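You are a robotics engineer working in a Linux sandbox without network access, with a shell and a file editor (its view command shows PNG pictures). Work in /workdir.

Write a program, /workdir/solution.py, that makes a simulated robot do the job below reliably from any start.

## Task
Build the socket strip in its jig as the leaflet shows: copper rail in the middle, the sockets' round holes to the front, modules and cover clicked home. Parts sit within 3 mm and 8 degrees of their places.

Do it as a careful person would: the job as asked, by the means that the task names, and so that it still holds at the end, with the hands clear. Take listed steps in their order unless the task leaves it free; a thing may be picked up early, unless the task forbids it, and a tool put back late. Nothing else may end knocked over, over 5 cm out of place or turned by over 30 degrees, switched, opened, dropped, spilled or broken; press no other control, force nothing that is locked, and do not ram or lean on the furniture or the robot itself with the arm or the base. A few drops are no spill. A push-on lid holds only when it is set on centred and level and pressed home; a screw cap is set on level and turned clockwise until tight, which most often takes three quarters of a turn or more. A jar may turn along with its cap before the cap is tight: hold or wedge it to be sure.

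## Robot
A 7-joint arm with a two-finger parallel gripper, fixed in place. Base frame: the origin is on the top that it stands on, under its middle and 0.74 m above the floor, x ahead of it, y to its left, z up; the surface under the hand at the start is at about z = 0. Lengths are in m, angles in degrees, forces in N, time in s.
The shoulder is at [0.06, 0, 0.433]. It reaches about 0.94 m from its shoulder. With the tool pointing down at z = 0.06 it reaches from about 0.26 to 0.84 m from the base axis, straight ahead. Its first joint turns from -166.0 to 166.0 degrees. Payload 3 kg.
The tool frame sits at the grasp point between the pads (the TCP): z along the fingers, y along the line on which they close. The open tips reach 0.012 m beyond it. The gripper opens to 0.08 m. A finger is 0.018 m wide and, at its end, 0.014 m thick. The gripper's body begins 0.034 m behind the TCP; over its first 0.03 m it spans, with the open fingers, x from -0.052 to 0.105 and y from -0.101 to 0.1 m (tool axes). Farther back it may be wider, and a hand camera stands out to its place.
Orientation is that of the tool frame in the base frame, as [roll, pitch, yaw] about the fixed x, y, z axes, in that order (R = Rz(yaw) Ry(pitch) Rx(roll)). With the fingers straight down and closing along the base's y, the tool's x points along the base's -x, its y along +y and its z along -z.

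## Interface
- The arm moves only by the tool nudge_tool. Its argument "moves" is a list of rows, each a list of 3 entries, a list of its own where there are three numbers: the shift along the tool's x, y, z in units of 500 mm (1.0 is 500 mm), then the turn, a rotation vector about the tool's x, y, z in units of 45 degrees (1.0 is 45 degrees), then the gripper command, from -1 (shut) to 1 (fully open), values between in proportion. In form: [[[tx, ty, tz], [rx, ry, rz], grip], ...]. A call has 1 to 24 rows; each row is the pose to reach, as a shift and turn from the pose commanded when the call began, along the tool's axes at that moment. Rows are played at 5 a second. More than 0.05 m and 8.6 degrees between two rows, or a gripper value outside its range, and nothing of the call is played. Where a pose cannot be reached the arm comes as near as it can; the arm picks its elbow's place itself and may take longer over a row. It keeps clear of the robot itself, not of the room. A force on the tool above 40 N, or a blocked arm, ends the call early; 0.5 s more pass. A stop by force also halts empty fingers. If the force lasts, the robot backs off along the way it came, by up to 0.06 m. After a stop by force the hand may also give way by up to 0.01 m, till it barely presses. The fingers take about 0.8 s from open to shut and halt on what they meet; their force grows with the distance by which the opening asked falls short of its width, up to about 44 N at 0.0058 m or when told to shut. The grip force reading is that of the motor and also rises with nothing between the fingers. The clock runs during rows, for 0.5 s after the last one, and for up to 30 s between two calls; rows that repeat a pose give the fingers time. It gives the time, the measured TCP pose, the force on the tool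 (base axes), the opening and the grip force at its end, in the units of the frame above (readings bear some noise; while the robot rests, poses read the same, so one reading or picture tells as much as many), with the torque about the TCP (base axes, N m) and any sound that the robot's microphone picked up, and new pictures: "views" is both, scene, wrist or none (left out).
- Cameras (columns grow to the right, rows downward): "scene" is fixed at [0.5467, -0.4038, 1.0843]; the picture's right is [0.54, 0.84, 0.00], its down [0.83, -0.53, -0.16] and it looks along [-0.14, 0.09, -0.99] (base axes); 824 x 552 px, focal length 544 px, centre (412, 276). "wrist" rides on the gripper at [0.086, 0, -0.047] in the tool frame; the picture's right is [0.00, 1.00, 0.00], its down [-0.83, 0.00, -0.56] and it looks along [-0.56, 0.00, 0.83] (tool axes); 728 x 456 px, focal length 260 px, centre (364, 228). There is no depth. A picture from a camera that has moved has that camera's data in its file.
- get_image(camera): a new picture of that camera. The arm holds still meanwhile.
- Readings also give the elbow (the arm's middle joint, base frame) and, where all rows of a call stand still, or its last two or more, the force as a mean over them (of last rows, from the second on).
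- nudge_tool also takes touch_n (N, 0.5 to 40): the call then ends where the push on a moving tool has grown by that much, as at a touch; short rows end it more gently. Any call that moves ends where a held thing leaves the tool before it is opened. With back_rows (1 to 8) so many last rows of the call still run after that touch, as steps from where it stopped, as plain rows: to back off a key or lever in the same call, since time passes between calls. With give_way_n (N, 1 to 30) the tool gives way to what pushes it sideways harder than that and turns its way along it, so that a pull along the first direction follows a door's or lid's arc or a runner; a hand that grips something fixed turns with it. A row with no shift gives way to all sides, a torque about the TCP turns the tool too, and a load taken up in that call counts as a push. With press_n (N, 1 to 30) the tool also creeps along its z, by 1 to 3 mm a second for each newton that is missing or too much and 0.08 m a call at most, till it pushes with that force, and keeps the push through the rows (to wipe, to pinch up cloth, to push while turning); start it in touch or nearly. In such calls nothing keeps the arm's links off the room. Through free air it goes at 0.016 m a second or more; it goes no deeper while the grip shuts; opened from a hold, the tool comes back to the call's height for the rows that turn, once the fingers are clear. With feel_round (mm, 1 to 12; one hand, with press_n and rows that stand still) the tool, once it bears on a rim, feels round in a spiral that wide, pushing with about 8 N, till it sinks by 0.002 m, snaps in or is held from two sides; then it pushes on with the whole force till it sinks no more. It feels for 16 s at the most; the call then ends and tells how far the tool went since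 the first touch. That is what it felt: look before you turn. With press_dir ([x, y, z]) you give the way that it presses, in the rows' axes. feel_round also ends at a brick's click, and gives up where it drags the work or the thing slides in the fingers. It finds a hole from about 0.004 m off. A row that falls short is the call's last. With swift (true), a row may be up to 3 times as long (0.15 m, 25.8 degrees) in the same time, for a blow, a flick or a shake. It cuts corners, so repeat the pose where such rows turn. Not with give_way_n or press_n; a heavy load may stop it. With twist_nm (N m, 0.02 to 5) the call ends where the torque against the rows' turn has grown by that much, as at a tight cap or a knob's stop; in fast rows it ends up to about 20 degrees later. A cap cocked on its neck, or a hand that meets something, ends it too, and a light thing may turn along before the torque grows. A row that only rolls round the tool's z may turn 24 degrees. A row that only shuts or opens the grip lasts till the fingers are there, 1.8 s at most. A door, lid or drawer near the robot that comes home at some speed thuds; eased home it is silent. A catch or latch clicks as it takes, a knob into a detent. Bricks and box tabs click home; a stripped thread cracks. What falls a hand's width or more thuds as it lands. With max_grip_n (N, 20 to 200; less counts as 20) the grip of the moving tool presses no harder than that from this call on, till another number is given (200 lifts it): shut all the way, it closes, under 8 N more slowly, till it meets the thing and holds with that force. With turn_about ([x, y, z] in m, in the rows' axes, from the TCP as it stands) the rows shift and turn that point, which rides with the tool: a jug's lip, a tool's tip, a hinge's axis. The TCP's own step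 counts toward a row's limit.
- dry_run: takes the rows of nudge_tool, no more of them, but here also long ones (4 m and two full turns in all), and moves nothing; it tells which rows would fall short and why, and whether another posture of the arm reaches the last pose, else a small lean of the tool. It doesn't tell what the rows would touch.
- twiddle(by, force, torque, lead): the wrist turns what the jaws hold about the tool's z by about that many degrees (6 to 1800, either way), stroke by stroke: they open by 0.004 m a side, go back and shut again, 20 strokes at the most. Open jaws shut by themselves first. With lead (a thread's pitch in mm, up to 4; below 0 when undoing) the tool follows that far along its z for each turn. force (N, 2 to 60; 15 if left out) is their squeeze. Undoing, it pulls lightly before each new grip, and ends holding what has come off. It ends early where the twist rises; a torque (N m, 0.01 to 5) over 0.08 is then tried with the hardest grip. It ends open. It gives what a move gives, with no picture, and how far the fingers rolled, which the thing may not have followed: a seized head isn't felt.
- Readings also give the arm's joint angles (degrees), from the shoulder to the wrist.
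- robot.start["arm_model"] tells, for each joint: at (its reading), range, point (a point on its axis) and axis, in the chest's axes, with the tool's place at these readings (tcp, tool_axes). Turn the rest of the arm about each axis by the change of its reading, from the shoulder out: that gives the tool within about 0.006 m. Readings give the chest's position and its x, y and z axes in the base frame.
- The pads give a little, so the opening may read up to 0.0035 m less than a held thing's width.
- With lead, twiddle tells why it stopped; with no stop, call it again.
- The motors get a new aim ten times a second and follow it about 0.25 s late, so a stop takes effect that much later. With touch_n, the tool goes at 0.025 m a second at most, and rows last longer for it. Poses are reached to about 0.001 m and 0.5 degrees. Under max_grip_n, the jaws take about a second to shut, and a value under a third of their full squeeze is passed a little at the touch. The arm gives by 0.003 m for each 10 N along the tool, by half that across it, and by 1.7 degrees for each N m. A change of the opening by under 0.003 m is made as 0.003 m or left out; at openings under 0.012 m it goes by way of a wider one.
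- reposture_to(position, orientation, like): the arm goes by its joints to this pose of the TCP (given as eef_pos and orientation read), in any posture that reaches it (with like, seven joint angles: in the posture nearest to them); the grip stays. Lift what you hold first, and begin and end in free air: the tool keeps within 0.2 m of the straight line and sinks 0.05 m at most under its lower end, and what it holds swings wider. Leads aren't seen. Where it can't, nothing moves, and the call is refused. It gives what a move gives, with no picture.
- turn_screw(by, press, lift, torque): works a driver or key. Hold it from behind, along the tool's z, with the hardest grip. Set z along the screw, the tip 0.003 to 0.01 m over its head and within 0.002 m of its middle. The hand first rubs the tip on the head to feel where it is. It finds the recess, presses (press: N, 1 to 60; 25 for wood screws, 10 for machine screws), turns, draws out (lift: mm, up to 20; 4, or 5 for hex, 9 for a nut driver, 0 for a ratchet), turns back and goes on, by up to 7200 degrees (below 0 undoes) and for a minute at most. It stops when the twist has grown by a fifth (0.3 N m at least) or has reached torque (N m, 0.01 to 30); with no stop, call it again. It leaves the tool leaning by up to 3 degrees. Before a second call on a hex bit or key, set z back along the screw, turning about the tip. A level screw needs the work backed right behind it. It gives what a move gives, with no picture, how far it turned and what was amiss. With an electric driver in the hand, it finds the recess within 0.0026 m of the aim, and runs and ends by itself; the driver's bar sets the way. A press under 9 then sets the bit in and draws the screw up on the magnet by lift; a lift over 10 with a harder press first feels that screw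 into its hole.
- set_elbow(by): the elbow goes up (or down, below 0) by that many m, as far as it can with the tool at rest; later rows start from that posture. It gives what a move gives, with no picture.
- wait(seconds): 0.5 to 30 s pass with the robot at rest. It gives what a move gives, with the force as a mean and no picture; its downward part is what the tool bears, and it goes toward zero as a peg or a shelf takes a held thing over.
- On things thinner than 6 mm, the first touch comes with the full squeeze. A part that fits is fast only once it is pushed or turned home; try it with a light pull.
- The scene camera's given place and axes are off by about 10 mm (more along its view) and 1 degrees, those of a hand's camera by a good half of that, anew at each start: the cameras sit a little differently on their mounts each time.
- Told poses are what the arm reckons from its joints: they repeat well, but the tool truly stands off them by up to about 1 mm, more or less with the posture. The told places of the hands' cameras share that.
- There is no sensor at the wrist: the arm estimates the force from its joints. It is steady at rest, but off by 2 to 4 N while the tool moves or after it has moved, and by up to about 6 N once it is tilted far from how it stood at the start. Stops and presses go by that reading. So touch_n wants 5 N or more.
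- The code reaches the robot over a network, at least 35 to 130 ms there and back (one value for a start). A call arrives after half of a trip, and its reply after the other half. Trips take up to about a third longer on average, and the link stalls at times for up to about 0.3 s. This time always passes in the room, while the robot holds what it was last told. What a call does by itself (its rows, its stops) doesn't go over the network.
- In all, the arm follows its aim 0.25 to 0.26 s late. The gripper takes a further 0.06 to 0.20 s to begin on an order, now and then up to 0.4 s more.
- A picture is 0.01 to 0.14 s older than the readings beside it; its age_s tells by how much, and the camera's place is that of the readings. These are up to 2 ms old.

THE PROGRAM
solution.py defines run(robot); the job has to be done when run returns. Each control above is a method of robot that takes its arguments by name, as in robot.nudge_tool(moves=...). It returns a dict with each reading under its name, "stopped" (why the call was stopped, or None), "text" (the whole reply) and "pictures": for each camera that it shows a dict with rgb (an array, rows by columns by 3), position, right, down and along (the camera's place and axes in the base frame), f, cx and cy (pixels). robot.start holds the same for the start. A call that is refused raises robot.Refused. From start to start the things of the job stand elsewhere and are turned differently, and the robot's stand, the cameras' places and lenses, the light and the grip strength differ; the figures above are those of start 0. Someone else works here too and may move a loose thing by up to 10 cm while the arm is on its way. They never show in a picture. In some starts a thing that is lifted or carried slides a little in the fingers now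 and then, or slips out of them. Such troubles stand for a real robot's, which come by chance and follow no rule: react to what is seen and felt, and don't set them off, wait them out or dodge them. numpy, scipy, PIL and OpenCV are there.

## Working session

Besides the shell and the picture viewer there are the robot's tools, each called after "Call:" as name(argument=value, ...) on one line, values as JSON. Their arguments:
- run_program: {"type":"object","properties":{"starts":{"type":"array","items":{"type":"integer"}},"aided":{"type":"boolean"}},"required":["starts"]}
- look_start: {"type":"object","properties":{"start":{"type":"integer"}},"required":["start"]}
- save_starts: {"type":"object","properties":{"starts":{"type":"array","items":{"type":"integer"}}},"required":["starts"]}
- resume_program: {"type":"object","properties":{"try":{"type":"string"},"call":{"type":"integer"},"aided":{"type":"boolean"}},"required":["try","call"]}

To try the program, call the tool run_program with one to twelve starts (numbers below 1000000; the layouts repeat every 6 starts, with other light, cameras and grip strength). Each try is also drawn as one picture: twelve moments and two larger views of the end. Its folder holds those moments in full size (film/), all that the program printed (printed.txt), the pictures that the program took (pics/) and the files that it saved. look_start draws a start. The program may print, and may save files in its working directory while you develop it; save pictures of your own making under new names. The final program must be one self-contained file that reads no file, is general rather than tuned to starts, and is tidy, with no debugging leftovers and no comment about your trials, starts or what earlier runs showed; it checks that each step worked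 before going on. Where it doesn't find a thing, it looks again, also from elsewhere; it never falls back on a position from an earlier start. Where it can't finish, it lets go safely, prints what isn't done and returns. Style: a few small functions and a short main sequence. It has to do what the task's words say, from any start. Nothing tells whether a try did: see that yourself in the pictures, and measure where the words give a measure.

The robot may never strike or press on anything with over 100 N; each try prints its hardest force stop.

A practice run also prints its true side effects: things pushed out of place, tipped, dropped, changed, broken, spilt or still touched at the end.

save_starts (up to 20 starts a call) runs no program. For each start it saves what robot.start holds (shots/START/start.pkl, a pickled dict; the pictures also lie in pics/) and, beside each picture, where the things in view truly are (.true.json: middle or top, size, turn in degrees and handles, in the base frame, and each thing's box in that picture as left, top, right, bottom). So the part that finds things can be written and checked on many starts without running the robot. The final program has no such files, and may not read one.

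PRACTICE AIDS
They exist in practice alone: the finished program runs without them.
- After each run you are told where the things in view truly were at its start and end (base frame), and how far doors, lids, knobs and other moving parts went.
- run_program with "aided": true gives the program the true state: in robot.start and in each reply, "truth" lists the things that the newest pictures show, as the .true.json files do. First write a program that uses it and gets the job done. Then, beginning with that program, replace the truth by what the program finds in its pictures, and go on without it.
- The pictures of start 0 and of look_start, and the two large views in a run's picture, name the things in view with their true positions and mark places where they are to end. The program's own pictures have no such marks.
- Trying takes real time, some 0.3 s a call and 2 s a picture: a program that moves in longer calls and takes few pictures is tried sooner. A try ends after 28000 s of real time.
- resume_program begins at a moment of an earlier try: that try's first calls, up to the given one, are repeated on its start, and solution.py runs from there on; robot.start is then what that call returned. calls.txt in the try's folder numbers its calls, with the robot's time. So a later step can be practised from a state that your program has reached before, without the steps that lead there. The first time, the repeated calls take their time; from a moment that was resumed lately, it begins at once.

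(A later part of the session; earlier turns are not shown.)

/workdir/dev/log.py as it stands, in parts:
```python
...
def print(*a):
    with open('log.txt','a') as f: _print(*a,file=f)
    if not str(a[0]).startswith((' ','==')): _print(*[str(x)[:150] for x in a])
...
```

```bash
cd /workdir; n=$(grep -n '^== boot' runs/050_start107/log.txt | cut -d: -f1); sed -n "$n,\$p" runs/050_start107/log.txt | cut -c1-150 | grep -v 'move settle' | head -120
```

```text
== boot real 1267s
  plan boot (713.5,-171.1,-0.0) yaw 42.4 tilt 0.0 (180, 0, 0, 0)  2.5 0s
    swing [-50.  22.   3. 161.  -0.  -4. -47.] off 1.0 z102 t530 F[-1.0, 1.7, -1.2] w40.1 g0.0
    swing [-15.  54.   0.  92.   0.  34. -57.] off 0.0 z71 t533 F[-1.5, 0.3, -1.0] w40.1 g0.1
    move grip [ 0.2 -0.1  0.   0.1 -0.1  0.1] t534 F[-1.6, 0.1, -1.1] w44.1 g0.1
  look v53 bias [-0.8 -0.   0.3]
  find boot [(0.71, 0.71)] (713.5,-170.5,0.0) yaw 42.4 tilt 0.0 [0.3 0.4 0.  0.  0.  0. ] 1s
    move take [-0.1 -0.3 -0.2 -0.  -0.3 -0.1] t539 F[-1.1, 1.2, 0.6] w34.2 g0.2
    move grip [-0.1 -0.3 -0.1 -0.  -0.3 -0.1] t540 F[-0.5, 0.5, -0.1] w13.7 g43.6
    move take [ 0.  -0.3  0.5 -0.  -0.3 -0.1] t541 F[0.4, 0.4, -2.2] w13.7 g44.1
    swing [-15.  52.   0.  93.   0.  35. -57.] off 0.0 z91 t543 F[-0.7, 1.4, -2.3] w13.7 g43.8
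    swing [-53.  13.  -0. 168.   0.  -2. -53.] off 2.0 z129 t546 F[-0.7, 1.0, -1.3] w13.7 g43.3
    swing [-53.  26.  -0. 165.   0. -10. -53.] off 1.0 z83 t547 F[-1.5, 0.5, 0.2] w13.7 g43.9
  look v54 bias [-0.9  0.4  0.5]
  load [-0.4 -0.5  2.7  0.1 -3.1  0.1] 0.39 [(0.51, [-0.4, -0.5, 2.7, 0.1, -3.1, 0.1])]
  base [-0.  -0.1 -0.   0.   0.   0. ] 0.77
    move push_home [ 0.3 -0.6 -1.5 -0.1  0.   0.2] t551 F[-1.2, 0.9, 1.4] w13.7 g44.2 stopped=stopped in row 4: the force on the tool changed by as mu
    move push_home [ 0.3 -0.5 -1.9  0.  -0.2 -0.2] t552 F[-1.2, -0.4, 5.8] w13.9 g44.3
    move push_home [ 0.4 -0.5 -3.7  0.  -0.2 -0.2] t552 F[-2.4, 0.5, 11.9] w13.7 g43.6
    move push_home [ 0.4 -0.5 -5.6  0.  -0.3 -0.2] t553 F[-3.4, 1.1, 18.2] w13.7 g44.8
    move push_home [ 0.5 -0.5 -7.5  0.1 -0.4 -0.2] t554 F[-4.6, 1.9, 24.6] w13.9 g43.8
    move push_home [ 0.2 -0.5 -9.5  0.1 -0.5 -0.2] t555 F[-5.5, 2.9, 30.5] w13.9 g44.4
    move push_home [  0.2  -0.7 -11.4   0.1  -0.6  -0.2] t555 F[-6.6, 3.8, 37.4] w13.9 g44.7
    move push_home [  0.1  -1.  -11.4   0.1  -0.6  -0.2] t557 F[-6.6, 2.8, 36.7] w13.9 g44.2
    move push_home [-0.3  0.2 -0.4  0.  -0.2 -0.2] t558 F[-0.6, 0.2, 3.7] w13.9 g43.8
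    move insert [-0.   0.3  0.3 -0.2  0.  -0.2] t559 F[-0.4, 1.6, -1.3] w13.7 g44.0
boot: it didn't go in
    swing [-44.  21.  -6. 165.   1.  -4. -52.] off 2.0 z100 t560 F[-0.3, 0.1, -2.8] w13.7 g44.2
    swing [-53.  20.  -0. 166.   0.  -7. -53.] off 1.0 z103 t561 F[-0.1, 0.6, -1.6] w13.7 g43.7
    swing [-53.  26.  -0. 165.   0. -10. -53.] off 1.0 z84 t562 F[-0.1, 1.2, 0.0] w13.7 g43.5
  look v55 bias [-0.8 -0.1  0.2]
  load [ 0.1  0.   0.1  0.1 -0.  -0. ] 0.51 [(0.53, [0.3, 0.0, -1.8, 0.0, 1.4, 0.0])]
  base [ 0.3  0.3  0.  -0.   0.  -0.1] 0.8
    move push_home [ 0.1  0.6 -1.4  0.  -0.2  0.2] t566 F[0.3, 1.2, 1.7] w13.7 g44.0 stopped=stopped in row 4: the force on the tool changed by as muc
    move push_home [-0.1 -0.7 -1.8  0.1  0.1  0.1] t566 F[1.2, 2.0, 6.8] w13.9 g43.8
    move push_home [-0.1 -1.1 -3.7  0.1  0.1  0.1] t567 F[-1.2, 2.2, 12.3] w13.9 g43.8
    move push_home [-0.3 -1.2 -5.5  0.2 -0.   0.2] t568 F[-1.5, 1.2, 18.7] w13.7 g43.7
    move push_home [-0.2 -1.3 -7.4  0.2 -0.1  0.1] t569 F[-2.9, 2.4, 25.0] w13.9 g43.4
    move push_home [-0.  -1.6 -9.3  0.2 -0.3 -0. ] t570 F[-2.1, 3.8, 30.6] w13.9 g44.3
    move push_home [  0.   -1.8 -11.3   0.2  -0.3   0.1] t570 F[-4.8, 3.3, 34.2] w13.9 g43.5
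    move push_home [ -0.1  -2.  -11.3   0.3  -0.3   0.1] t572 F[-4.3, 2.9, 34.0] w13.9 g44.5
    move push_home [ 0.  -0.7 -0.6  0.1  0.1  0.1] t573 F[2.1, 0.7, 4.2] w13.7 g44.5
    move insert [-0.4  0.2  0.   0.1  0.3  0.1] t574 F[-1.2, 1.1, -0.8] w13.7 g44.1
boot: it didn't go in
    swing [-43.  21.  -7. 165.   2.  -4. -51.] off 3.0 z101 t575 F[-0.3, 1.3, -1.0] w13.7 g43.9
    swing [-53.  20.  -0. 166.   0.  -7. -53.] off 1.0 z103 t576 F[-0.6, 1.5, -0.4] w13.7 g43.9
    swing [-53.  26.  -0. 165.   0. -10. -53.] off 1.0 z83 t577 F[-0.9, 0.9, 0.2] w13.7 g43.5
  look v56 bias [-0.9  0.3  0.3]
  load [-0.1  0.   0.1  0.1 -0.1 -0. ] 0.53 [(0.56, [-0.1, 0.1, -1.9, 0.0, 1.8, 0.0])]
  base [-0.9  0.  -0.  -0.  -0.  -0. ] 0.78
    move push_home [ 0.6  0.4 -7.  -0.1  0.  -0.3] t581 F[-0.9, 0.9, 1.5] w13.7 g43.9 stopped=stopped in row 4: the force on the tool changed by as mu
    move push_home [ 0.4  0.2 -1.7 -0.2  0.   0.2] t582 F[-2.3, 4.0, 7.0] w13.9 g43.6
    move push_home [-0.1  0.4  0.4 -0.1  0.1  0.2] t582 F[-2.4, -0.3, 1.9] w13.7 g44.1
    move push_home [-0.3  0.3 -0.7 -0.1  0.   0.2] t583 F[-2.9, 0.4, 3.2] w13.7 g43.9
    move push_home [-0.2  0.2 -2.6 -0.1 -0.1  0.2] t584 F[-3.7, 1.3, 9.1] w13.9 g44.2
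    move push_home [-0.1  0.  -4.5 -0.1 -0.2  0.2] t585 F[-4.3, 1.9, 12.7] w13.9 g44.3
    move push_home [-0.1 -0.3 -6.4 -0.1 -0.2  0.1] t586 F[-5.1, 2.6, 18.7] w13.9 g44.2
    move push_home [ 0.1 -0.6 -8.1 -0.1 -0.3  0.1] t586 F[-6.4, 3.4, 24.9] w13.9 g44.3
    move push_home [  0.3  -0.8 -10.    0.1  -0.5   0.2] t587 F[-6.8, 2.3, 30.2] w13.9 g43.8
    move push_home [  0.4  -1.1 -11.9   0.1  -0.5   0.2] t588 F[-8.0, 3.0, 36.8] w13.9 g43.9
    move push_home [  0.4  -1.4 -12.1   0.1  -0.5   0.2] t589 F[-7.9, 2.6, 36.7] w13.9 g44.2
    move push_home [-0.2  0.1 -0.9 -0.1 -0.1  0.2] t590 F[-0.5, 1.2, 3.1] w13.7 g43.4
    move insert [-0.3  0.3  0.4 -0.1  0.   0.2] t592 F[1.3, 1.7, -3.0] w13.7 g44.4
boot: it didn't go in
    swing [-44.  21.  -7. 165.   1.  -4. -51.] off 2.0 z100 t593 F[-1.5, 1.5, -0.8] w13.7 g43.7
    swing [-53.  20.  -0. 166.   0.  -7. -53.] off 1.0 z104 t594 F[-0.1, 1.3, -2.2] w13.7 g44.1
    swing [-53.  26.  -0. 165.   0. -10. -53.] off 1.0 z83 t595 F[-0.4, 2.2, 0.5] w13.7 g43.9
  look v57 bias [-0.7  0.4  0.2]
  load [ 0.   0.  -0.3  0.1  0.1 -0.1] 0.55 [(0.57, [0.1, 0.0, -0.5, 0.1, 0.5, -0.0])]
  base [ 1.2 -0.  -0.  -0.   0.  -0. ] 0.77
    move push_home [ 0.3  0.5 -1.2 -0.2 -0.1  0.2] t599 F[-0.9, 1.6, 3.6] w13.7 g44.4
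    move push_home [ 0.4  0.4 -3.  -0.2 -0.2  0.2] t600 F[-2.4, 2.8, 11.7] w13.9 g43.8
    move push_home [ 0.4  0.3 -5.  -0.2 -0.2  0.2] t600 F[-3.0, 3.1, 14.5] w13.9 g44.2
    move push_home [ 0.5  0.1 -6.9 -0.2 -0.3  0.2] t601 F[-4.0, 3.9, 20.6] w13.9 g43.5
    move push_home [ 0.5 -0.2 -8.5 -0.1 -0.4  0.2] t602 F[-5.0, 4.7, 26.5] w13.9 g44.0
    move push_home [  0.6  -0.5 -10.5  -0.1  -0.5   0.2] t603 F[-6.2, 5.6, 32.7] w13.9 g43.5
    move push_home [  0.5  -1.3 -10.6  -0.1  -0.5   0.2] t604 F[-6.5, 4.5, 32.6] w13.9 g43.9
    move push_home [-0.  -0.2 -0.7 -0.1 -0.   0.3] t605 F[-2.5, -0.1, 2.0] w13.9 g44.5
    move insert [-0.4  0.1 -0.4 -0.2 -0.1  0.2] t606 F[-1.4, 0.3, -1.8] w13.7 g44.6
boot: it didn't go in
    swing [-44.  21.  -7. 165.   1.  -4. -51.] off 2.0 z100 t608 F[-0.6, 1.5, -2.4] w13.7 g44.4
    swing [-12.  49.  -2.  93.  -2.  39. -55.] off 1.0 z114 t611 F[-2.9, 1.4, -0.8] w13.7 g43.8
    swing [-12.  55.  -2.  90.  -2.  36. -54.] off 1.0 z69 t612 F[-1.1, 0.7, -0.2] w13.7 g44.1
    move set_down [ 0.4  0.6  0.1  0.   0.3 -0. ] t613 F[-0.4, 2.0, -0.9] w13.7 g44.3
    move set_down [ 1.   0.7 -3.9 -0.1  0.3 -0. ] t614 F[-2.4, 0.6, 1.7] w13.7 g43.7 stopped=stopped in row 3: the force on the tool changed by as muc
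    move grip [-0.   0.   0.1 -0.  -0.   0. ] t616 F[-2.0, 0.9, 0.6] w33.6 g0.0
    move let_go [-0.6 -0.   0.3  0.1 -0.   0. ] t617 F[-1.0, 1.7, -1.6] w33.6 g0.1
  plan boot (713.5,-170.5,0.0) yaw 42.4 tilt 0.0 (180, 0, 0, 0)  2.5 0s
    swing [-15.  54.   0.  92.   0.  34. -57.] off 0.0 z71 t618 F[0.3, 1.6, -0.6] w33.6 g0.1
    move grip [-0.1  0.1 -0.  -0.  -0.  -0. ] t619 F[0.1, 2.3, -0.1] w43.7 g0.0
  look v58 bias [-0.8  0.   0.2]
  find boot [(0.71, 0.71)] (712.4,-170.9,0.0) yaw 42.3 tilt 0.0 [-1.1  0.4  0.   0.   0.  -0.1] 1s
    move take [ 0.2  0.1 -0.6  0.1 -0.  -0.1] t626 F[-0.6, 2.4, -0.5] w33.6 g0.1
    move grip [ 0.2  0.1 -0.5  0.1 -0.  -0.1] t627 F[-1.0, 2.5, -0.8] w13.7 g44.1
    move take [ 0.6  0.8  0.4 -0.   0.  -0.1] t628 F[-0.5, 1.1, -1.3] w13.7 g43.7
    swing [-15.  51.  -0.  94.  -0.  35. -57.] off 0.0 z91 t630 F[-0.4, 1.7, -1.8] w13.7 g44.3
    swing [-53.  13.  -0. 168.   0.  -2. -53.] off 2.0 z128 t633 F[0.6, 1.0, -0.3] w13.7 g44.4
    swing [-53.  26.  -0. 165.   0. -10. -53.] off 2.0 z84 t634 F[-1.0, 0.7, 0.5] w13.7 g44.3
  look v59 bias [-1.1  0.1  0.3]
  load [-0.2 -0.3  0.1  0.1 -0.   0.1] 0.47 [(0.54, [-0.7, -0.4, 1.9, 0.1, -2.5, -0.0])]
  base [ 0.2 -0.1  0.  -0.   0.  -0. ] 0.79
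    move push_home [-0.   0.3 -4.7  0.  -0.1  0.1] t638 F[-1.1, 2.0, -0.2] w13.7 g43.8 stopped=stopped in row 4: the force on the tool changed by as m
    move push_home [-0.   0.3 -1.9  0.  -0.2  0.1] t639 F[-1.8, 2.9, 5.6] w13.7 g44.0
    move push_home [-0.   0.2 -3.8  0.  -0.3  0.1] t639 F[-2.9, 3.6, 11.6] w13.9 g43.4
    move push_home [-0.1 -0.1 -5.7  0.  -0.4  0.1] t640 F[-3.8, 4.6, 19.4] w13.9 g43.9
    move push_home [-0.2 -0.7 -6.  -0.2 -0.  -0.4] t642 F[-2.9, 4.4, 18.6] w13.9 g43.8
    move push_home [-0.  -0.4 -0.6 -0.3  0.3 -0.4] t643 F[-1.2, 2.4, 0.7] w13.7 g44.2
    move insert [ 0.2  0.2  0.4 -0.3  0.3 -0.4] t644 F[-0.4, 1.5, -3.4] w13.7 g44.0
boot: it didn't go in
    swing [-52.  20.  -0. 166.   0.  -6. -53.] off 1.0 z103 t645 F[-0.6, 1.0, -2.1] w13.7 g44.2
    swing [-53.  20.  -0. 166.   0.  -7. -53.] off 1.0 z104 t646 F[-0.8, 2.4, -0.7] w13.7 g43.6
    swing [-53.  26.  -0. 165.   0. -10. -53.] off 1.0 z83 t646 F[-1.0, 1.4, -0.5] w13.7 g43.9
  look v60 bias [-0.8  0.1  0.3]
  load [-0.1 -0.   0.1  0.   0.   0.1] 0.47 [(0.54, [-0.2, -0.1, 2.0, 0.1, -3.1, -0.1])]
  base [-0.1 -0.2 -0.  -0.  -0.   0. ] 0.77
    move push_home [-0.2 -0.1 -3.8 -0.2 -0.3 -0.2] t652 F[-0.1, 1.9, -1.6] w13.7 g44.0 stopped=stopped in row 4: the force on the tool changed by as m
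    move push_home [ 0.5  0.3 -0.5 -0.   0.1  0.3] t654 F[0.2, 0.9, -0.5] w13.7 g43.7
    move push_home [ 0.6  0.3 -0.4 -0.   0.2  0.3] t654 F[0.3, 1.4, -0.3] w13.7 g44.1
    move push_home [ 0.7  0.3 -1.  -0.   0.2  0.3] t655 F[-0.3, 0.8, 4.3] w13.7 g43.9
    move push_home [ 0.7  0.1 -3.  -0.   0.2  0.3] t656 F[-0.6, 1.1, 8.7] w13.9 g43.9
```

```bash
cd /workdir; n=$(grep -n '^!   refused' runs/050_start99/log.txt | head -1 | cut -d: -f1); sed -n "$((n-16)),$((n+60))p" runs/050_start99/log.txt | cut -c1-200
```

```text
  look v27 bias [1.1 0.5 0.2]
  base [-0.  0. -0.  0. -0.  0.] 0.63
  sits socket [ 1.   0.2  0.2  0.   0.  -0.1] 0.58
== socket real 786s
  plan socket (176.8,-238.4,0.0) yaw -9.3 tilt 0.0 (180, 8, 0, 0)  2.5 0s
    swing [-49.  29. -24. 158. -81.  -4.  20.] off 2.0 z75 t233 F[-0.2, 0.9, -0.2] w58.5 g0.0
    move grip [ 0.3  0.1  0.1  0.   0.1 -0. ] t234 F[-0.6, 0.7, -0.2] w68.4 g0.1
  look v28 bias [1.2 0.4 0.3]
  find socket [(0.6, 0.6)] (175.6,-239.7,-0.0) yaw -9.1 tilt 0.0 [-1.  -1.5 -0.   0.   0.   0.1] 4s
    move settle [-0.8  0.5 -0.3  0.1 -0.1  0.2] t238 F[-0.3, 0.2, 0.4] w58.5 g0.0
    move settle [-0.3 -0.5  0.   0.1 -0.1  0.2] t238 F[0.5, 0.4, 0.9] w58.5 g0.1
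    move settle [ 0.5  0.1  0.   0.1 -0.1  0.2] t240 F[0.7, 1.5, 0.9] w58.5 g0.0
    move settle [ 0.5  0.1  0.   0.1 -0.1  0.2] t240 F[0.8, 1.7, 1.2] w58.5 g0.0
    move take [-0.1  0.2 -0.4  0.   0.3 -0.1] t243 F[0.8, 1.1, 2.1] w58.5 g0.0
    move grip [-0.   0.2  0.1 -0.1  0.3 -0.1] t245 F[0.4, 0.4, 2.2] w45.1 g37.8
    move take [ 0.   0.3  0.2  0.   0.3 -0.2] t246 F[1.0, 0.4, 0.0] w45.1 g37.7
!   refused it found no way there; nothing moved
    move <genexpr> [-0.7 -0.8 -0.4 -0.2 -0.2  0. ] t247 F[-0.1, 0.1, 0.9] w45.1 g38.2
    move <genexpr> [ 0.2 -0.  -0.  -0.1 -0.  -0.2] t248 F[0.2, -0.2, 1.0] w45.1 g37.9
    move <genexpr> [ 0.1  0.3  0.5 -0.   0.3 -0.2] t249 F[0.1, 1.0, 0.5] w45.1 g37.6
    move <genexpr> [-0.7  0.9 -0.1 -0.2  0.2  0.1] t250 F[1.2, 1.5, -0.6] w45.1 g37.8
    move <genexpr> [ 0.2  0.4  0.  -0.1  0.2 -0.2] t252 F[0.0, -0.1, 0.0] w45.1 g37.7
    move <genexpr> [ 24.4 -21.4  13.5   3.1  -0.9   1.2] t252 F[0.6, 0.5, 1.1] w45.1 g38.0 out of reach, approached as far as the arm can=row 1 (row 1: joint 6, 7 at its end (1 is at the shoulder); sh
!   swing [-21.  28.  -5. 138.  -3.  21. -22.] off 139.0 z90 t252 F[0.6, 0.5, 1.1] w45.1 g38.0 out of reach, approached as far as the arm can=row 1 (row 1: joint 6, 7 at its end (1 is at the shoulder)
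socket: the arm didn't get there
!   refused it found no way there; nothing moved
    move <genexpr> [ 0.2  0.3  0.   0.   0.  -0.2] t254 F[0.1, 0.4, 0.4] w45.1 g37.7
    move <genexpr> [-0.1 -0.2 -0.2 -0.2 -0.2 -0.2] t255 F[-1.1, 0.7, 2.0] w45.1 g37.7
    move <genexpr> [ 0.2 -0.  -0.  -0.1  0.1 -0.2] t256 F[-0.3, -0.6, -0.6] w45.1 g37.6
    move <genexpr> [ 0.2 -0.   0.7 -0.3 -0.  -0.4] t257 F[-0.4, 0.4, -0.4] w45.1 g38.6
    move <genexpr> [-0.1  0.6  0.4 -0.2 -0.1 -0.5] t258 F[0.1, 0.6, -0.1] w45.1 g38.0
    move <genexpr> [-0.3  0.3  0.3 -0.1 -0.1 -0.4] t259 F[-0.9, 0.6, 0.3] w45.1 g37.9
    move <genexpr> [ 0.3  0.4  0.4  0.1 -0.2 -0.5] t260 F[1.0, 0.5, 0.0] w45.1 g37.8
    move <genexpr> [-32.3  -3.8  12.6   4.2  -5.8   1.6] t260 F[1.0, 0.9, -0.3] w45.1 g37.3 out of reach, approached as far as the arm can=row 1 (row 1: joint 6, 7 at its end (1 is at the shoulder); s
!   swing [-31.   6.  -5. 148. -24.  29. -12.] off 132.0 z198 t260 F[1.0, 0.9, -0.3] w45.1 g37.3 out of reach, approached as far as the arm can=row 1 (row 1: joint 6, 7 at its end (1 is at the shoulde
socket: the arm didn't get there
!   refused it found no way there; nothing moved
    move <genexpr> [ 0.1 -0.2  0.4 -0.  -0.3 -0.2] t262 F[-0.3, 0.2, -0.8] w45.1 g37.9
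    move <genexpr> [ 0.  -0.2 -0.4 -0.  -0.2 -0.1] t263 F[-1.9, 1.4, 0.5] w45.1 g37.7
    move <genexpr> [ 0.1 -0.5 -0.7  0.1  0.1  0.1] t264 F[0.8, 0.1, -0.4] w45.1 g37.8
    move <genexpr> [-0.2 -0.3 -1.3  0.1 -0.5 -0.1] t265 F[0.4, 0.9, -0.6] w45.1 g37.7
    move <genexpr> [ 0.6  0.  -0.1  0.1 -0.1 -0.1] t266 F[0.1, 0.2, -0.9] w45.1 g38.0
    move <genexpr> [ 0.4 -0.2 -0.5 -0.  -0.  -0.1] t267 F[-1.7, 1.1, 0.6] w45.1 g38.0
    move <genexpr> [ 0.3  0.3  0.1 -0.1 -0.2 -0.2] t268 F[0.1, 0.8, 0.2] w45.1 g37.5
    move <genexpr> [-12.8  -8.1  -2.1   2.6  -4.    0.8] t269 F[-0.2, 1.4, 0.4] w45.1 g37.9 out of reach, approached as far as the arm can=row 1 (row 1: joint 6, 7 at its end (1 is at the shoulder); s
!   swing [-21.  28.  -5. 138.  -3.  21. -22.] off 141.0 z122 t269 F[-0.2, 1.4, 0.4] w45.1 g37.9 out of reach, approached as far as the arm can=row 1 (row 1: joint 6, 7 at its end (1 is at the shoulde
socket: the arm didn't get there
!   refused it found no way there; nothing moved
    move <genexpr> [ 0.7 -0.5 -0.4 -0.  -0.4 -0.1] t271 F[-0.6, 0.3, -0.2] w45.1 g38.4
    move <genexpr> [ 0.2 -0.2  0.1  0.1 -0.1  0.1] t272 F[0.1, 0.0, -0.8] w45.1 g38.1
    move <genexpr> [ 0.2 -0.1  0.1  0.1  0.1 -0. ] t273 F[0.7, 2.4, 2.1] w45.1 g37.9
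    move <genexpr> [ 1.1 -0.4  0.1  0.1 -0.1 -0.1] t274 F[0.5, 0.8, 0.8] w45.1 g37.5
    move <genexpr> [ 0.6 -0.7  0.   0.3 -0.1 -0. ] t274 F[1.6, 0.6, 0.2] w45.1 g37.9
    move <genexpr> [ 0.4  0.2 -0.1  0.2 -0.3 -0.2] t275 F[-0.2, 1.5, 0.7] w45.1 g37.5
    move <genexpr> [ 2.  -0.3  0.7 -0.  -0.8 -0.4] t276 F[-0.5, 1.5, -0.5] w45.1 g37.6
    move <genexpr> [-24.2  -8.9   2.4   3.9  -6.4   1.4] t277 F[-0.1, 1.7, -0.7] w45.1 g37.7 out of reach, approached as far as the arm can=row 1 (row 1: joint 6, 7 at its end (1 is at the shoulder); 
!   swing [-21.  28.  -5. 138.  -3.  21. -22.] off 139.0 z106 t277 F[-0.1, 1.7, -0.7] w45.1 g37.7 out of reach, approached as far as the arm can=row 1 (row 1: joint 6, 7 at its end (1 is at the should
socket: the arm didn't get there
    swing [-14.  46. -42. 130. -98. -20.  67.] off 3.0 z75 t279 F[0.4, 1.4, -0.3] w45.1 g37.6
    swing [-42.  31. -31. 159. -77.  -8.  17.] off 2.0 z75 t282 F[-0.2, 0.0, 2.0] w45.1 g37.2
    move set_down [-0.7 -0.4 -0.1 -0.1 -0.2  0.2] t282 F[0.3, 1.4, 1.2] w45.1 g37.8
    move set_down [ 0.3 -0.6 -1.6  0.1 -0.1  0.3] t284 F[-1.0, -0.3, 1.2] w45.1 g37.8 stopped=stopped in row 3: the force on the tool changed by as much as was asked; the commanded pose now lies on th
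    move grip [-0.1  0.1  0.1 -0.   0.   0. ] t285 F[-0.8, 0.0, 1.5] w58.5 g0.1
    move let_go [-0.9  0.1 -0.1  0.   0.1 -0.1] t286 F[1.7, -0.9, -0.1] w58.5 g0.1
  plan socket (175.6,-239.7,-0.0) yaw -9.1 tilt 0.0 (180, 8, 0, 0)  2.5 1s
    swing [-47.  29. -25. 158. -79.  -5.  18.] off 2.0 z75 t288 F[0.3, 0.0, 2.0] w58.5 g0.0
    move grip [ 0.2  0.1  0.   0.  -0.  -0.3] t289 F[1.2, 0.2, 0.5] w68.4 g0.0
  look v29 bias [ 0.9  0.6 -0.1]
  find socket [(0.54, 0.54)] (175.2,-239.1,-0.0) yaw -9.5 tilt 0.0 [-0.5  0.5 -0.   0.  -0.  -0.3] 4s
    move settle [ 0.2 -0.4  0.2 -0.  -0.1  0.1] t292 F[0.3, 0.6, 1.5] w58.5 g0.0
    move settle [-0.5  0.6  0.2 -0.  -0.1  0.1] t293 F[0.9, 0.5, 1.5] w58.5 g0.1
    move settle [ 0.1 -0.5  0.3 -0.  -0.1  0.1] t294 F[0.8, 1.0, 0.2] w58.5 g0.2
    move settle [ 0.1 -0.5  0.3 -0.  -0.1  0.1] t295 F[0.9, 1.0, 0.2] w58.5 g0.0
    move take [ 0.9 -0.3  0.5  0.1 -0.1  0.1] t297 F[-0.7, 1.3, 1.8] w58.5 g0.1
    move grip [ 0.5 -0.   0.3  0.1 -0.1  0.1] t299 F[1.4, 0.5, 1.7] w45.1 g38.1
    move take [-0.4  0.3 -0.2 -0.1  0.2  0. ] t300 F[0.9, -0.3, 0.1] w45.1 g38.1
    swing [-21.  28.  -5. 138.  -3.  21. -22.] off 0.0 z107 t304 F[-1.6, 0.5, 0.0] w45.1 g38.6
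```

```bash
cd /workdir; n=$(grep -n '^== socket' runs/050_start100/log.txt | tail -1 | cut -d: -f1); sed -n "$n,\$p" runs/050_start100/log.txt | cut -c1-170 | grep -v 'move settle' | head -100
```

```text
== socket real 944s
  plan socket (192.5,-14.3,-0.0) yaw 28.7 tilt 0.0 (180, 45, 0, 10) via (261.2,-302.3,0.0) yaw -7.3 tilt 0.0 2.5 3s
    swing [ -1.  27.  -5. 149.  -5.  26. -14.] off 1.0 z77 t337 F[-0.7, -2.4, 1.2] w58.2 g0.0
    swing [ 22.  20.  -9. 163. -13.  41.  -3.] off 1.0 z108 t338 F[-0.4, -1.7, 1.5] w58.2 g0.0
    swing [ 27.  32. -12. 160.  -7.  34.  -7.] off 1.0 z63 t340 F[-0.1, -1.0, 1.7] w58.2 g0.1
    move grip [-0.  -0.1  0.3  0.1 -0.1 -0.1] t341 F[1.9, -0.1, 1.5] w68.3 g0.0
  look v36 bias [-0.3 -0.4  0.1]
  find socket [(0.66, 0.66)] (191.5,-13.2,-0.0) yaw 28.5 tilt 0.0 [-0.3  1.5 -0.  -0.  -0.  -0.2] 2s
    move take [ 0.3 -0.2  0.   0.   0.1 -0. ] t346 F[1.6, -1.9, 1.9] w58.2 g0.0
    move grip [ 0.2 -0.2  0.   0.   0.1 -0. ] t348 F[1.6, -1.9, 1.9] w45.4 g34.2
    move take [ 0.4 -0.2 -0.3  0.1 -0.1 -0.1] t349 F[0.5, -1.9, 3.4] w45.4 g34.3
    swing [ 26.  26. -11. 161.  -9.  37.  -5.] off 1.0 z83 t350 F[1.2, -1.3, 1.2] w40.5 g0.1
!   swing [ -0.  32. -14. 146. -14.  44. -12.] off 27.0 z83 t350 F[1.3, -1.1, 1.3] w0.0 g24.1 stopped=the held thing left the tool; the commanded pose is now the measured
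socket: the fingers are empty
    move install [ 0. -0.  0.  0. -0.  0.] t351 F[1.3, -1.1, 1.3] w0.0 g23.5
    move hunt [ 0.2  0.5 -0.1  0.  -0.1  0. ] t352 F[1.5, -2.3, 0.4] w12.0 g0.1
    swing [ 21.  18.  -7. 162. -12.  45.  -3.] off 1.0 z117 t354 F[-0.1, -0.2, 1.3] w12.0 g0.0
    swing [-21.  16.   7. 163.  11.  34.   5.] off 0.0 z113 t356 F[-0.5, -1.7, 2.5] w12.0 g0.1
    swing [-63.  13.  21. 164.  35.  24.  13.] off 2.0 z121 t357 F[-0.8, -0.1, 2.5] w12.0 g0.0
  look v37 bias [-0.6 -0.9  0.1]
  TRUTH socket module [0.287, 0.049, 0.018] -123.0 tilt 180 [0.0, 0.036]
    swing [-31.  14.  10. 162.  18.  28.   6.] off 1.0 z120 t359 F[0.6, -0.6, 1.0] w12.0 g0.1
    swing [  0.  14.   0. 161.   0.  31.   0.] off 0.0 z121 t361 F[-0.6, -1.8, 1.8] w12.0 g0.0
  look v38 bias [-0.4 -0.5  0.2]
  TRUTH socket module [0.287, 0.049, 0.018] -123.0 tilt 180 [0.0, 0.036]
    swing [-38. -13.  -7. 169.  23.  44.  26.] off 1.0 z221 t363 F[-1.1, -1.3, 2.8] w12.0 g0.0
  look v39 bias [-0.8 -0.7  0.2]
  TRUTH socket module [0.287, 0.049, 0.018] -123.0 tilt 180 [0.0, 0.036]
  recover socket [0.45] (275.1,30.6,23.2) yaw -7.3 tilt 89.5 28s
  hunted socket (275.1,30.6,23.2) yaw -7.3 tilt 89.5 False [0.45, 0.43, 0.45]
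  plan socket (275.1,30.6,23.2) yaw -7.3 tilt 89.5 (180, 15, -10, 0) via (261.2,-302.3,21.9) yaw -49.0 tilt 90.0 2.5 58s
    swing [ -7.   4.  -8. 168.  11.  26.  -7.] off 1.0 z150 t388 F[-0.4, -1.9, 2.9] w12.0 g0.1
    swing [ 23.  21.  -8. 168.  -1.   8. -40.] off 2.0 z85 t389 F[2.7, -0.8, 1.1] w12.0 g0.0
    move grip [-0.2  0.   0.  -0.1 -0.1  0.3] t391 F[1.8, 0.4, 1.0] w67.5 g0.0
  look v40 bias [-0.2 -0.1  0.6]
  find socket [(0.47, 0.46)] (275.3,31.1,23.2) yaw -7.3 tilt 89.5 [ 0.   0.1  0.5  0.1  0.  -0. ] 2s
    move take [ 0.4 -0.1  0.1  0.1 -0.  -0.2] t399 F[1.2, 0.8, 2.8] w57.6 g0.1
    move grip [ 0.4 -0.1  0.1  0.1 -0.  -0.2] t400 F[1.0, 0.5, 2.8] w45.6 g34.0
    move take [-0.2 -0.   0.2  0.  -0.2  0.3] t401 F[-0.4, -2.4, 1.3] w13.0 g0.0 stopped=stopped in row 3: the held thing left the tool; the commanded pose is now the mea
socket: the fingers are empty
    move install [-0.  -0.   0.1  0.   0.  -0. ] t402 F[-0.4, -2.5, 1.2] w0.0 g17.9
    move hunt [-0.1 -0.1 -0.2  0.   0.  -0. ] t404 F[-1.1, 0.0, 2.9] w12.0 g0.0
    swing [-18.  16.  10. 164.  17.  18.  -7.] off 0.0 z106 t406 F[0.5, -0.9, 0.5] w12.0 g0.1
    swing [-59.  17.  28. 160.  37.  23.  23.] off 2.0 z122 t408 F[0.2, 0.8, 1.8] w12.0 g0.1
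  look v41 bias [-0.6 -0.7  0.2]
  TRUTH socket module [0.3, 0.049, 0.018] -103.0 tilt 180 [0.0, 0.036]
    swing [-32.  14.  11. 162.  15.  25.   9.] off 1.0 z117 t415 F[0.8, -1.9, 1.2] w12.0 g0.1
    swing [ -7.  12.  -6. 165.  -9.  28.  -4.] off 0.0 z121 t416 F[-0.4, -2.1, 2.1] w12.0 g0.1
  look v42 bias [-0.6 -0.4  0.3]
  TRUTH socket module [0.3, 0.049, 0.018] -103.0 tilt 180 [0.0, 0.036]
    swing [-26.  -8.  -6. 164.  31.  42.  32.] off 0.0 z221 t421 F[-2.0, -1.4, 3.5] w12.0 g0.0
  look v43 bias [-0.9 -0.6  0.5]
  TRUTH socket module [0.3, 0.049, 0.018] -103.0 tilt 180 [0.0, 0.036]
  recover socket [0.57] (299.7,48.6,34.7) yaw -103.0 tilt 0.7 17s
  hunted socket (299.7,48.6,34.7) yaw -103.0 tilt 0.7 False [0.45, 0.57, 0.45]
  plan socket (299.7,48.6,34.7) yaw -103.0 tilt 0.7 None  1.2 59s
  rake None 37s
Stopped, as the socket can't be reached. Not put in: socket, charger, surge, switch, breaker, boot, cover.
    move stand_down [ 0.3 -0.3  0.1 -0.  -0.1  0. ] t452 F[0.4, -0.9, 2.8] w12.0 g0.0
```

View /workdir/runs/050_start100/film.png

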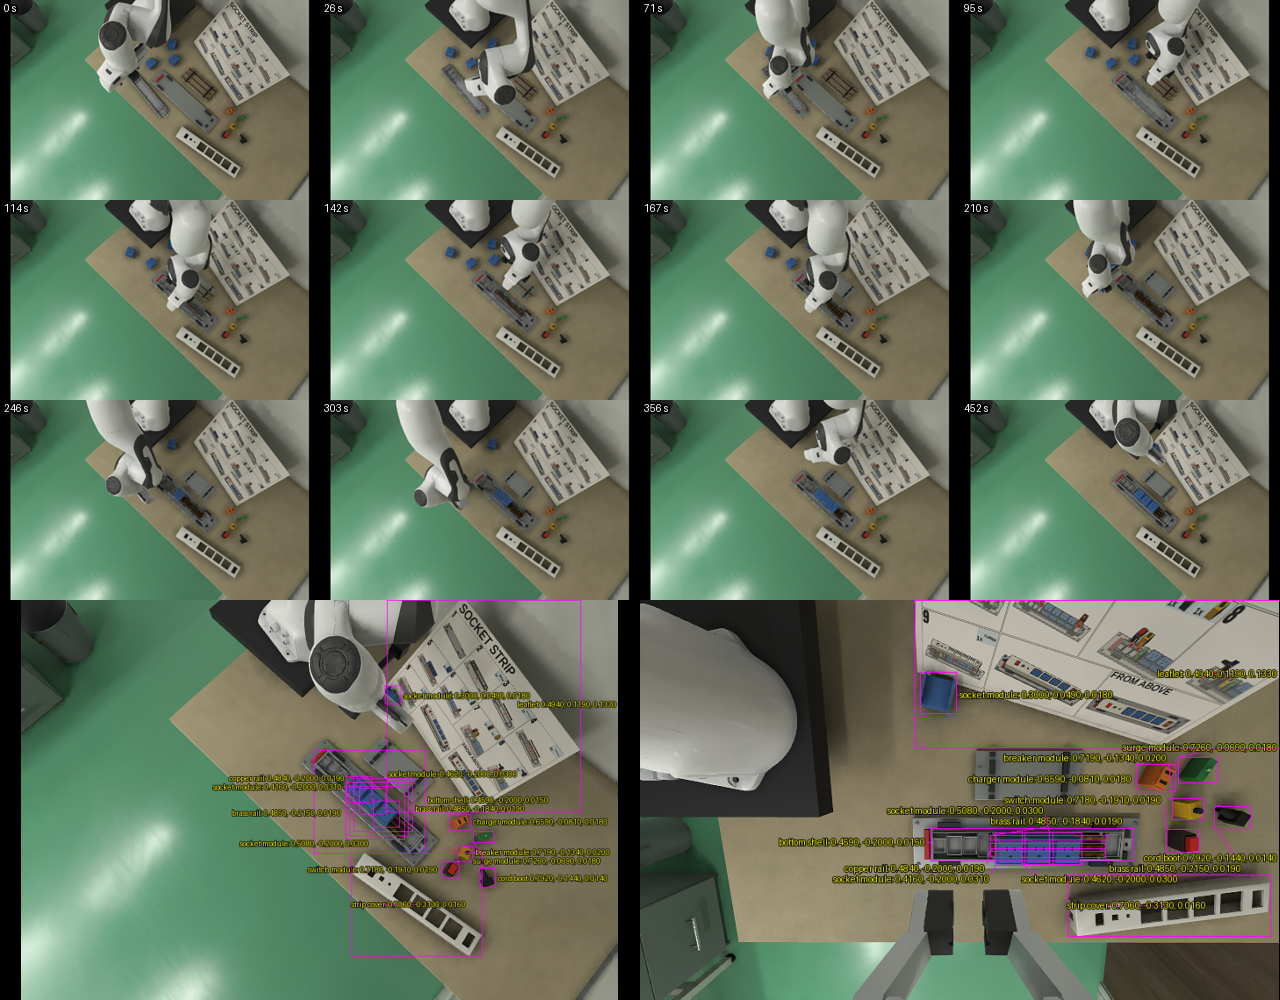

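```bash
cd /workdir; python - <<'E'
import glob,re
for d in sorted(glob.glob('runs/04[0-7]*')+glob.glob('runs/050*')):
    try: t=open(d+'/log.txt').read()
    except: continue
    if '== boot' not in t: continue
    t=t.split('== boot')[1].split('== cover')[0]
    loads=re.findall(r'  load (\[.*?\]) ([\d.]+) \[\(([\d.]+), (\[.*?\])',t)
    s=int(d.split('start')[1]); n=t.count("didn't go in"); sit=re.findall(r'sits boot (\[.*?\]) ([\d.]+)',t)
    w=re.findall(r'move take .* w([\d.]+) g',t)
    print(s%6,s,'fails',n,'w',w[-1] if w else '',*(loads[0] if loads else ''),'|',*(sit[-1] if sit else ''))
E
```

```text
4 46 fails 0 w 13.9 [-1.  -0.2 -0.3 -0.  -0.   0. ] 0.45 0.5 [0.3, -0.1, -0.8, -0.1, -1.7, 0.1] | [-0.6  0.2  1.1  0.1 -0.3 -0.1] 0.57
1 49 fails 7 w 13.8 [-2.8  0.4 -1.2 -0.1  1.3 -0. ] 0.27 0.42 [-2.8, 0.4, -1.2, -0.1, 1.3, -0.0] | [-0.   0.9  0.6  0.  -0.2  0.3] 0.4
3 51 fails 5 w 14.0 [-0.4  0.1  3.2  0.1 -4.1  0. ] 0.42 0.53 [-0.4, 0.1, 3.2, 0.1, -4.1, 0.0] | [-0.5 -0.2  0.7  0.  -0.4  0. ] 0.6
1 55 fails 0 w 14.1 [ 0.1 -0.   0.1  0.   0.   0.1] 0.48 0.48 [0.8, -0.0, 0.1, 0.0, -3.0, 0.1] | [-0.3  0.3  0.6  0.1 -0.3  0.1] 0.48
2 56 fails 0 w 14.1 [-0.9  0.1  0.5  0.  -1.   0. ] 0.47 0.55 [-0.9, 0.1, 0.5, 0.0, -1.0, 0.0] | [-0.6  0.3  0.9 -0.  -0.3 -0.1] 0.56
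4 58 fails 3 w 13.9 [-1.4  0.2 -1.3 -0.  -0.7  0.2] 0.37 0.53 [-1.4, 0.2, -1.3, -0.0, -0.7, 0.2] | [-0.1 -0.5  0.8  0.  -0.2 -0.1] 0.56
0 60 fails 0 w 14.1 [-0.2  0.1  0.1  0.  -0.1 -0.1] 0.48 0.5 [1.2, 0.1, -0.4, 0.0, -1.6, -0.1] | [-0.4 -0.3  0.8 -0.  -0.4  0. ] 0.52
1 61 fails 0 w 13.8 [-0.2 -0.1  0.1  0.1  0.   0.2] 0.48 0.5 [-0.9, -0.0, 0.5, 0.1, -1.1, 0.2] | [-0.9 -0.1  1.1 -0.1 -0.4  0.2] 0.52
2 62 fails 0 w 14.3 [ 0.3  0.3  0.2  0.  -0.  -0. ] 0.34 0.4 [0.3, 0.3, 0.6, -0.0, -2.0, -0.0] | [-0.   0.6  0.2  0.  -0.2  0.1] 0.38
3 63 fails 0 w 16.5 [-0.5 -0.4 -0.6  0.1  0.1  0.1] 0.45 0.52 [0.2, -0.3, -0.9, 0.1, -2.0, 0.0] | [-0.6 -0.2  0.7 -0.  -0.4 -0. ] 0.59
3 57 fails 0 w 14.1 [-0.7  0.5  1.2 -0.  -1.6 -0.1] 0.44 0.57 [-0.7, 0.5, 1.2, -0.0, -1.6, -0.1] | [-0.7  0.   0.9  0.  -0.4  0.1] 0.56
5 65 fails 1 w 14.3 [-1.2  0.5 -0.6 -0.   0.   0. ] 0.4 0.43 [-2.1, 0.5, -0.4, -0.0, 0.9, -0.0] | [-0.5 -0.   0.9 -0.  -0.4 -0.1] 0.5
0 66 fails 0 w 14.1 [-0.2  0.  -0.1 -0.1  0.1  0.1] 0.5 0.56 [0.5, -0.0, 2.3, -0.0, -5.2, 0.2] | [-0.5 -0.4  0.8 -0.  -0.3 -0.1] 0.64
1 67 fails 0 w 14.0 [-0.  -0.   1.3  0.  -2.4  0. ] 0.32 0.45 [-0.0, -0.0, 1.3, 0.0, -2.4, 0.0] | [-0.4  0.2  0.7  0.1 -0.4 -0.1] 0.43
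2 68 fails 0 w 14.0 [ 1.4 -0.4 -1.8  0.1 -4.3  0.1] 0.31 0.46 [1.4, -0.4, -1.8, 0.1, -4.3, 0.1] | [-0.2 -0.2  0.7 -0.1 -0.3  0.1] 0.49
3 69 fails 0 w 14.4 [-0.7 -0.  -0.4  0.  -0.  -0.1] 0.43 0.5 [0.6, 0.0, -1.0, 0.0, -1.5, 0.0] | [-0.5  0.3  0.8  0.1 -0.4 -0.3] 0.53
4 70 fails 5 w 14.6 [-1.1  0.2  1.6  0.  -2.7 -0. ] 0.41 0.52 [-1.1, 0.2, 1.6, 0.0, -2.7, -0.0] | [-0.9 -0.   0.8  0.1 -0.4 -0. ] 0.5
0 72 fails 0 w 14.3 [ 0.2  0.5  0.3 -0.   0.  -0. ] 0.43 0.51 [-0.8, 0.6, 0.8, -0.0, -1.6, -0.1] | [-1.1  0.3  1.4  0.  -0.5 -0.1] 0.51
1 73 fails 0 w 14.0 [ 0.8 -0.2 -3.1  0.  -5.1  0.1] 0.39 0.59 [0.8, -0.2, -3.1, 0.0, -5.1, 0.1] | [-0.3 -0.2  0.9  0.3 -0.3 -0.2] 0.54
2 74 fails 0 w 14.0 [-0.4 -0.3 -0.   0.1 -0.1  0. ] 0.47 0.49 [-0.2, -0.3, -0.0, 0.1, -0.6, 0.0] | [-0.6  0.1  0.9 -0.  -0.4 -0.1] 0.53
3 75 fails 0 w 14.5 [ 0.7 -0.1  0.5  0.1 -1.9 -0.1] 0.43 0.52 [0.7, -0.1, 0.5, 0.1, -1.9, -0.1] | [-0.8  0.4  0.9  0.1 -0.4 -0.1] 0.57
4 76 fails 0 w 14.0 [-0.1  0.1  0.3  0.  -0.  -0.1] 0.45 0.48 [-0.4, 0.1, 0.8, 0.0, -2.0, -0.1] | [-0.1  0.1  0.8 -0.1 -0.2 -0.2] 0.52
5 77 fails 0 w 13.8 [-0.3 -0.3 -1.4  0.1 -1.5 -0.1] 0.36 0.51 [-0.3, -0.3, -1.4, 0.1, -1.5, -0.1] | [-0.5  0.3  1.2  0.1 -0.3 -0.1] 0.6
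0 78 fails 0 w 13.9 [-0.5  0.6  0.2 -0.1 -0.1 -0. ] 0.55 0.62 [0.2, 0.7, 0.2, -0.1, -1.5, -0.0] | [ 0.1 -0.4  0.6  0.  -0.1 -0.2] 0.6
1 79 fails 0 w 14.0 [ 0.3  0.3  0.5 -0.1 -0.  -0.3] 0.51 0.53 [-0.5, 0.2, 1.1, -0.1, -0.6, -0.1] | [-1.1 -0.5  1.2 -0.  -0.5 -0. ] 0.52
2 80 fails 0 w 14.3 [ 0.5 -0.3  0.7  0.1 -2.   0.1] 0.34 0.48 [0.5, -0.3, 0.7, 0.1, -2.0, 0.1] | [-0.5  0.5  0.6  0.  -0.3 -0. ] 0.46
3 81 fails 0 w 14.1 [-0.4 -0.1  0.2  0.  -0.   0. ] 0.51 0.53 [-0.4, -0.1, 0.3, 0.0, -0.4, 0.1] | [-0.3 -0.1  0.7 -0.  -0.3 -0.2] 0.47
4 82 fails 0 w 14.3 [ 0.4 -0.3  0.3  0.1 -2.1  0. ] 0.38 0.49 [0.4, -0.3, 0.3, 0.1, -2.1, 0.0] | [-0.8 -0.4  0.7  0.  -0.4  0. ] 0.49
5 83 fails 0 w 14.3 [-0.7  0.2 -0.3  0.   0.   0.1] 0.47 0.5 [0.4, 0.2, -0.7, -0.0, -2.0, 0.0] | [-0.4  0.5  1.  -0.1 -0.3  0.1] 0.54
0 84 fails 0 w 13.8 [-0.3  0.   0.7 -0.  -0.1  0.1] 0.35 0.4 [-1.0, -0.0, 1.2, 0.0, -0.5, 0.1] | [-0.7  0.1  0.5  0.1 -0.3 -0. ] 0.42
1 85 fails 0 w 13.7 [-0.2 -0.  -1.9 -0.1 -1.8  0.1] 0.34 0.48 [-0.2, -0.0, -1.9, -0.1, -1.8, 0.1] | [-0.7 -0.3  0.8 -0.1 -0.3 -0.1] 0.44
2 86 fails 0 w 14.0 [-0.1 -0.3  0.3  0.1 -0.   0.1] 0.41 0.47 [-0.8, -0.3, 0.9, 0.1, -2.5, 0.1] | [-0.6 -0.1  0.7  0.  -0.4 -0. ] 0.48
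3 87 fails 0 w 14.4 [ 1.1  0.2  0.6 -0.  -1.9  0.2] 0.38 0.51 [1.1, 0.2, 0.6, -0.0, -1.9, 0.2] | [-0.7  0.3  1.  -0.1 -0.4  0.2] 0.51
4 88 fails 0 w 13.8 [-0.3  0.3  0.3 -0.  -0.1  0. ] 0.35 0.41 [-0.1, 0.3, 0.4, -0.0, -1.2, 0.1] | [-0.4  0.4  0.8  0.2 -0.3 -0.2] 0.42
0 90 fails 0 w 13.9 [-0.2  0.2  0.2  0.  -0.1  0. ] 0.4 0.43 [0.5, 0.2, 0.1, 0.0, -1.9, 0.1] | [ 0.1  0.6  0.6  0.  -0.2  0. ] 0.38
5 101 fails 0 w 13.9 [ 0.9 -0.   0.4  0.  -1.9  0.1] 0.35 0.44 [0.9, -0.0, 0.4, 0.0, -1.9, 0.1] | [-0.   0.   0.4 -0.  -0.2  0.1] 0.42
5 107 fails 5 w 13.7 [-0.4 -0.5  2.7  0.1 -3.1  0.1] 0.39 0.51 [-0.4, -0.5, 2.7, 0.1, -3.1, 0.1] | [-1.  -0.1  0.8  0.1 -0.3 -0.2] 0.54
1 91 fails 0 w 14.4 [-0.6 -0.1 -0.7 -0.  -1.6  0.1] 0.43 0.54 [-0.6, -0.1, -0.7, -0.0, -1.6, 0.1] | [-0.6 -0.4  0.7 -0.  -0.4 -0.1] 0.56
2 92 fails 0 w 14.0 [-0.6  0.3 -0.9  0.  -1.4 -0.1] 0.46 0.57 [-0.6, 0.3, -0.9, 0.0, -1.4, -0.1] | [-0.1  0.3  0.7  0.2 -0.2 -0. ] 0.59
3 93 fails 0 w 14.2 [-0.  -0.1  0.   0.   0.   0.1] 0.49 0.55 [-0.3, -0.1, 0.3, 0.0, -1.9, 0.1] | [-0.9 -0.1  0.9  0.1 -0.4 -0.2] 0.53
4 94 fails 0 w 14.1 [-0.1  0.1  0.4 -0.  -0.1  0. ] 0.46 0.51 [-0.0, 0.0, 0.7, -0.0, -0.8, 0.0] | [-0.5  0.4  1.1  0.2 -0.3 -0.2] 0.49
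5 95 fails 0 w 14.6 [ 1.9  0.2  0.2 -0.1 -1.9  0. ] 0.47 0.57 [1.9, 0.2, 0.2, -0.1, -1.9, 0.0] | [-1.1 -0.4  1.3 -0.  -0.4 -0.1] 0.6
0 96 fails 0 w 14.2 [ 0.7 -0.3  1.3  0.1 -3.2  0.1] 0.37 0.49 [0.7, -0.3, 1.3, 0.1, -3.2, 0.1] | [-0.3 -0.1  0.7  0.  -0.4 -0. ] 0.56
1 97 fails 0 w 13.9 [-0.2 -0.3 -0.   0.   0.   0.1] 0.53 0.55 [-0.9, -0.4, 0.5, 0.0, -1.5, 0.0] | [-1.1  0.1  1.1  0.1 -0.3 -0.1] 0.57
2 98 fails 5 w 14.0 [ 0.2  0.2  0.2  0.  -0.  -0. ] 0.32 0.37 [-0.2, 0.3, 0.8, 0.0, -4.5, -0.1] | [-0.6 -0.1  0.3 -0.  -0.4 -0. ] 0.45
3 99 fails 0 w 14.1 [-0.4  0.3 -0.1  0.  -0.1  0. ] 0.32 0.33 [0.8, 0.3, -0.5, 0.0, -1.3, 0.1] | [ 0.  -0.   0.5 -0.  -0.2  0.2] 0.39
```

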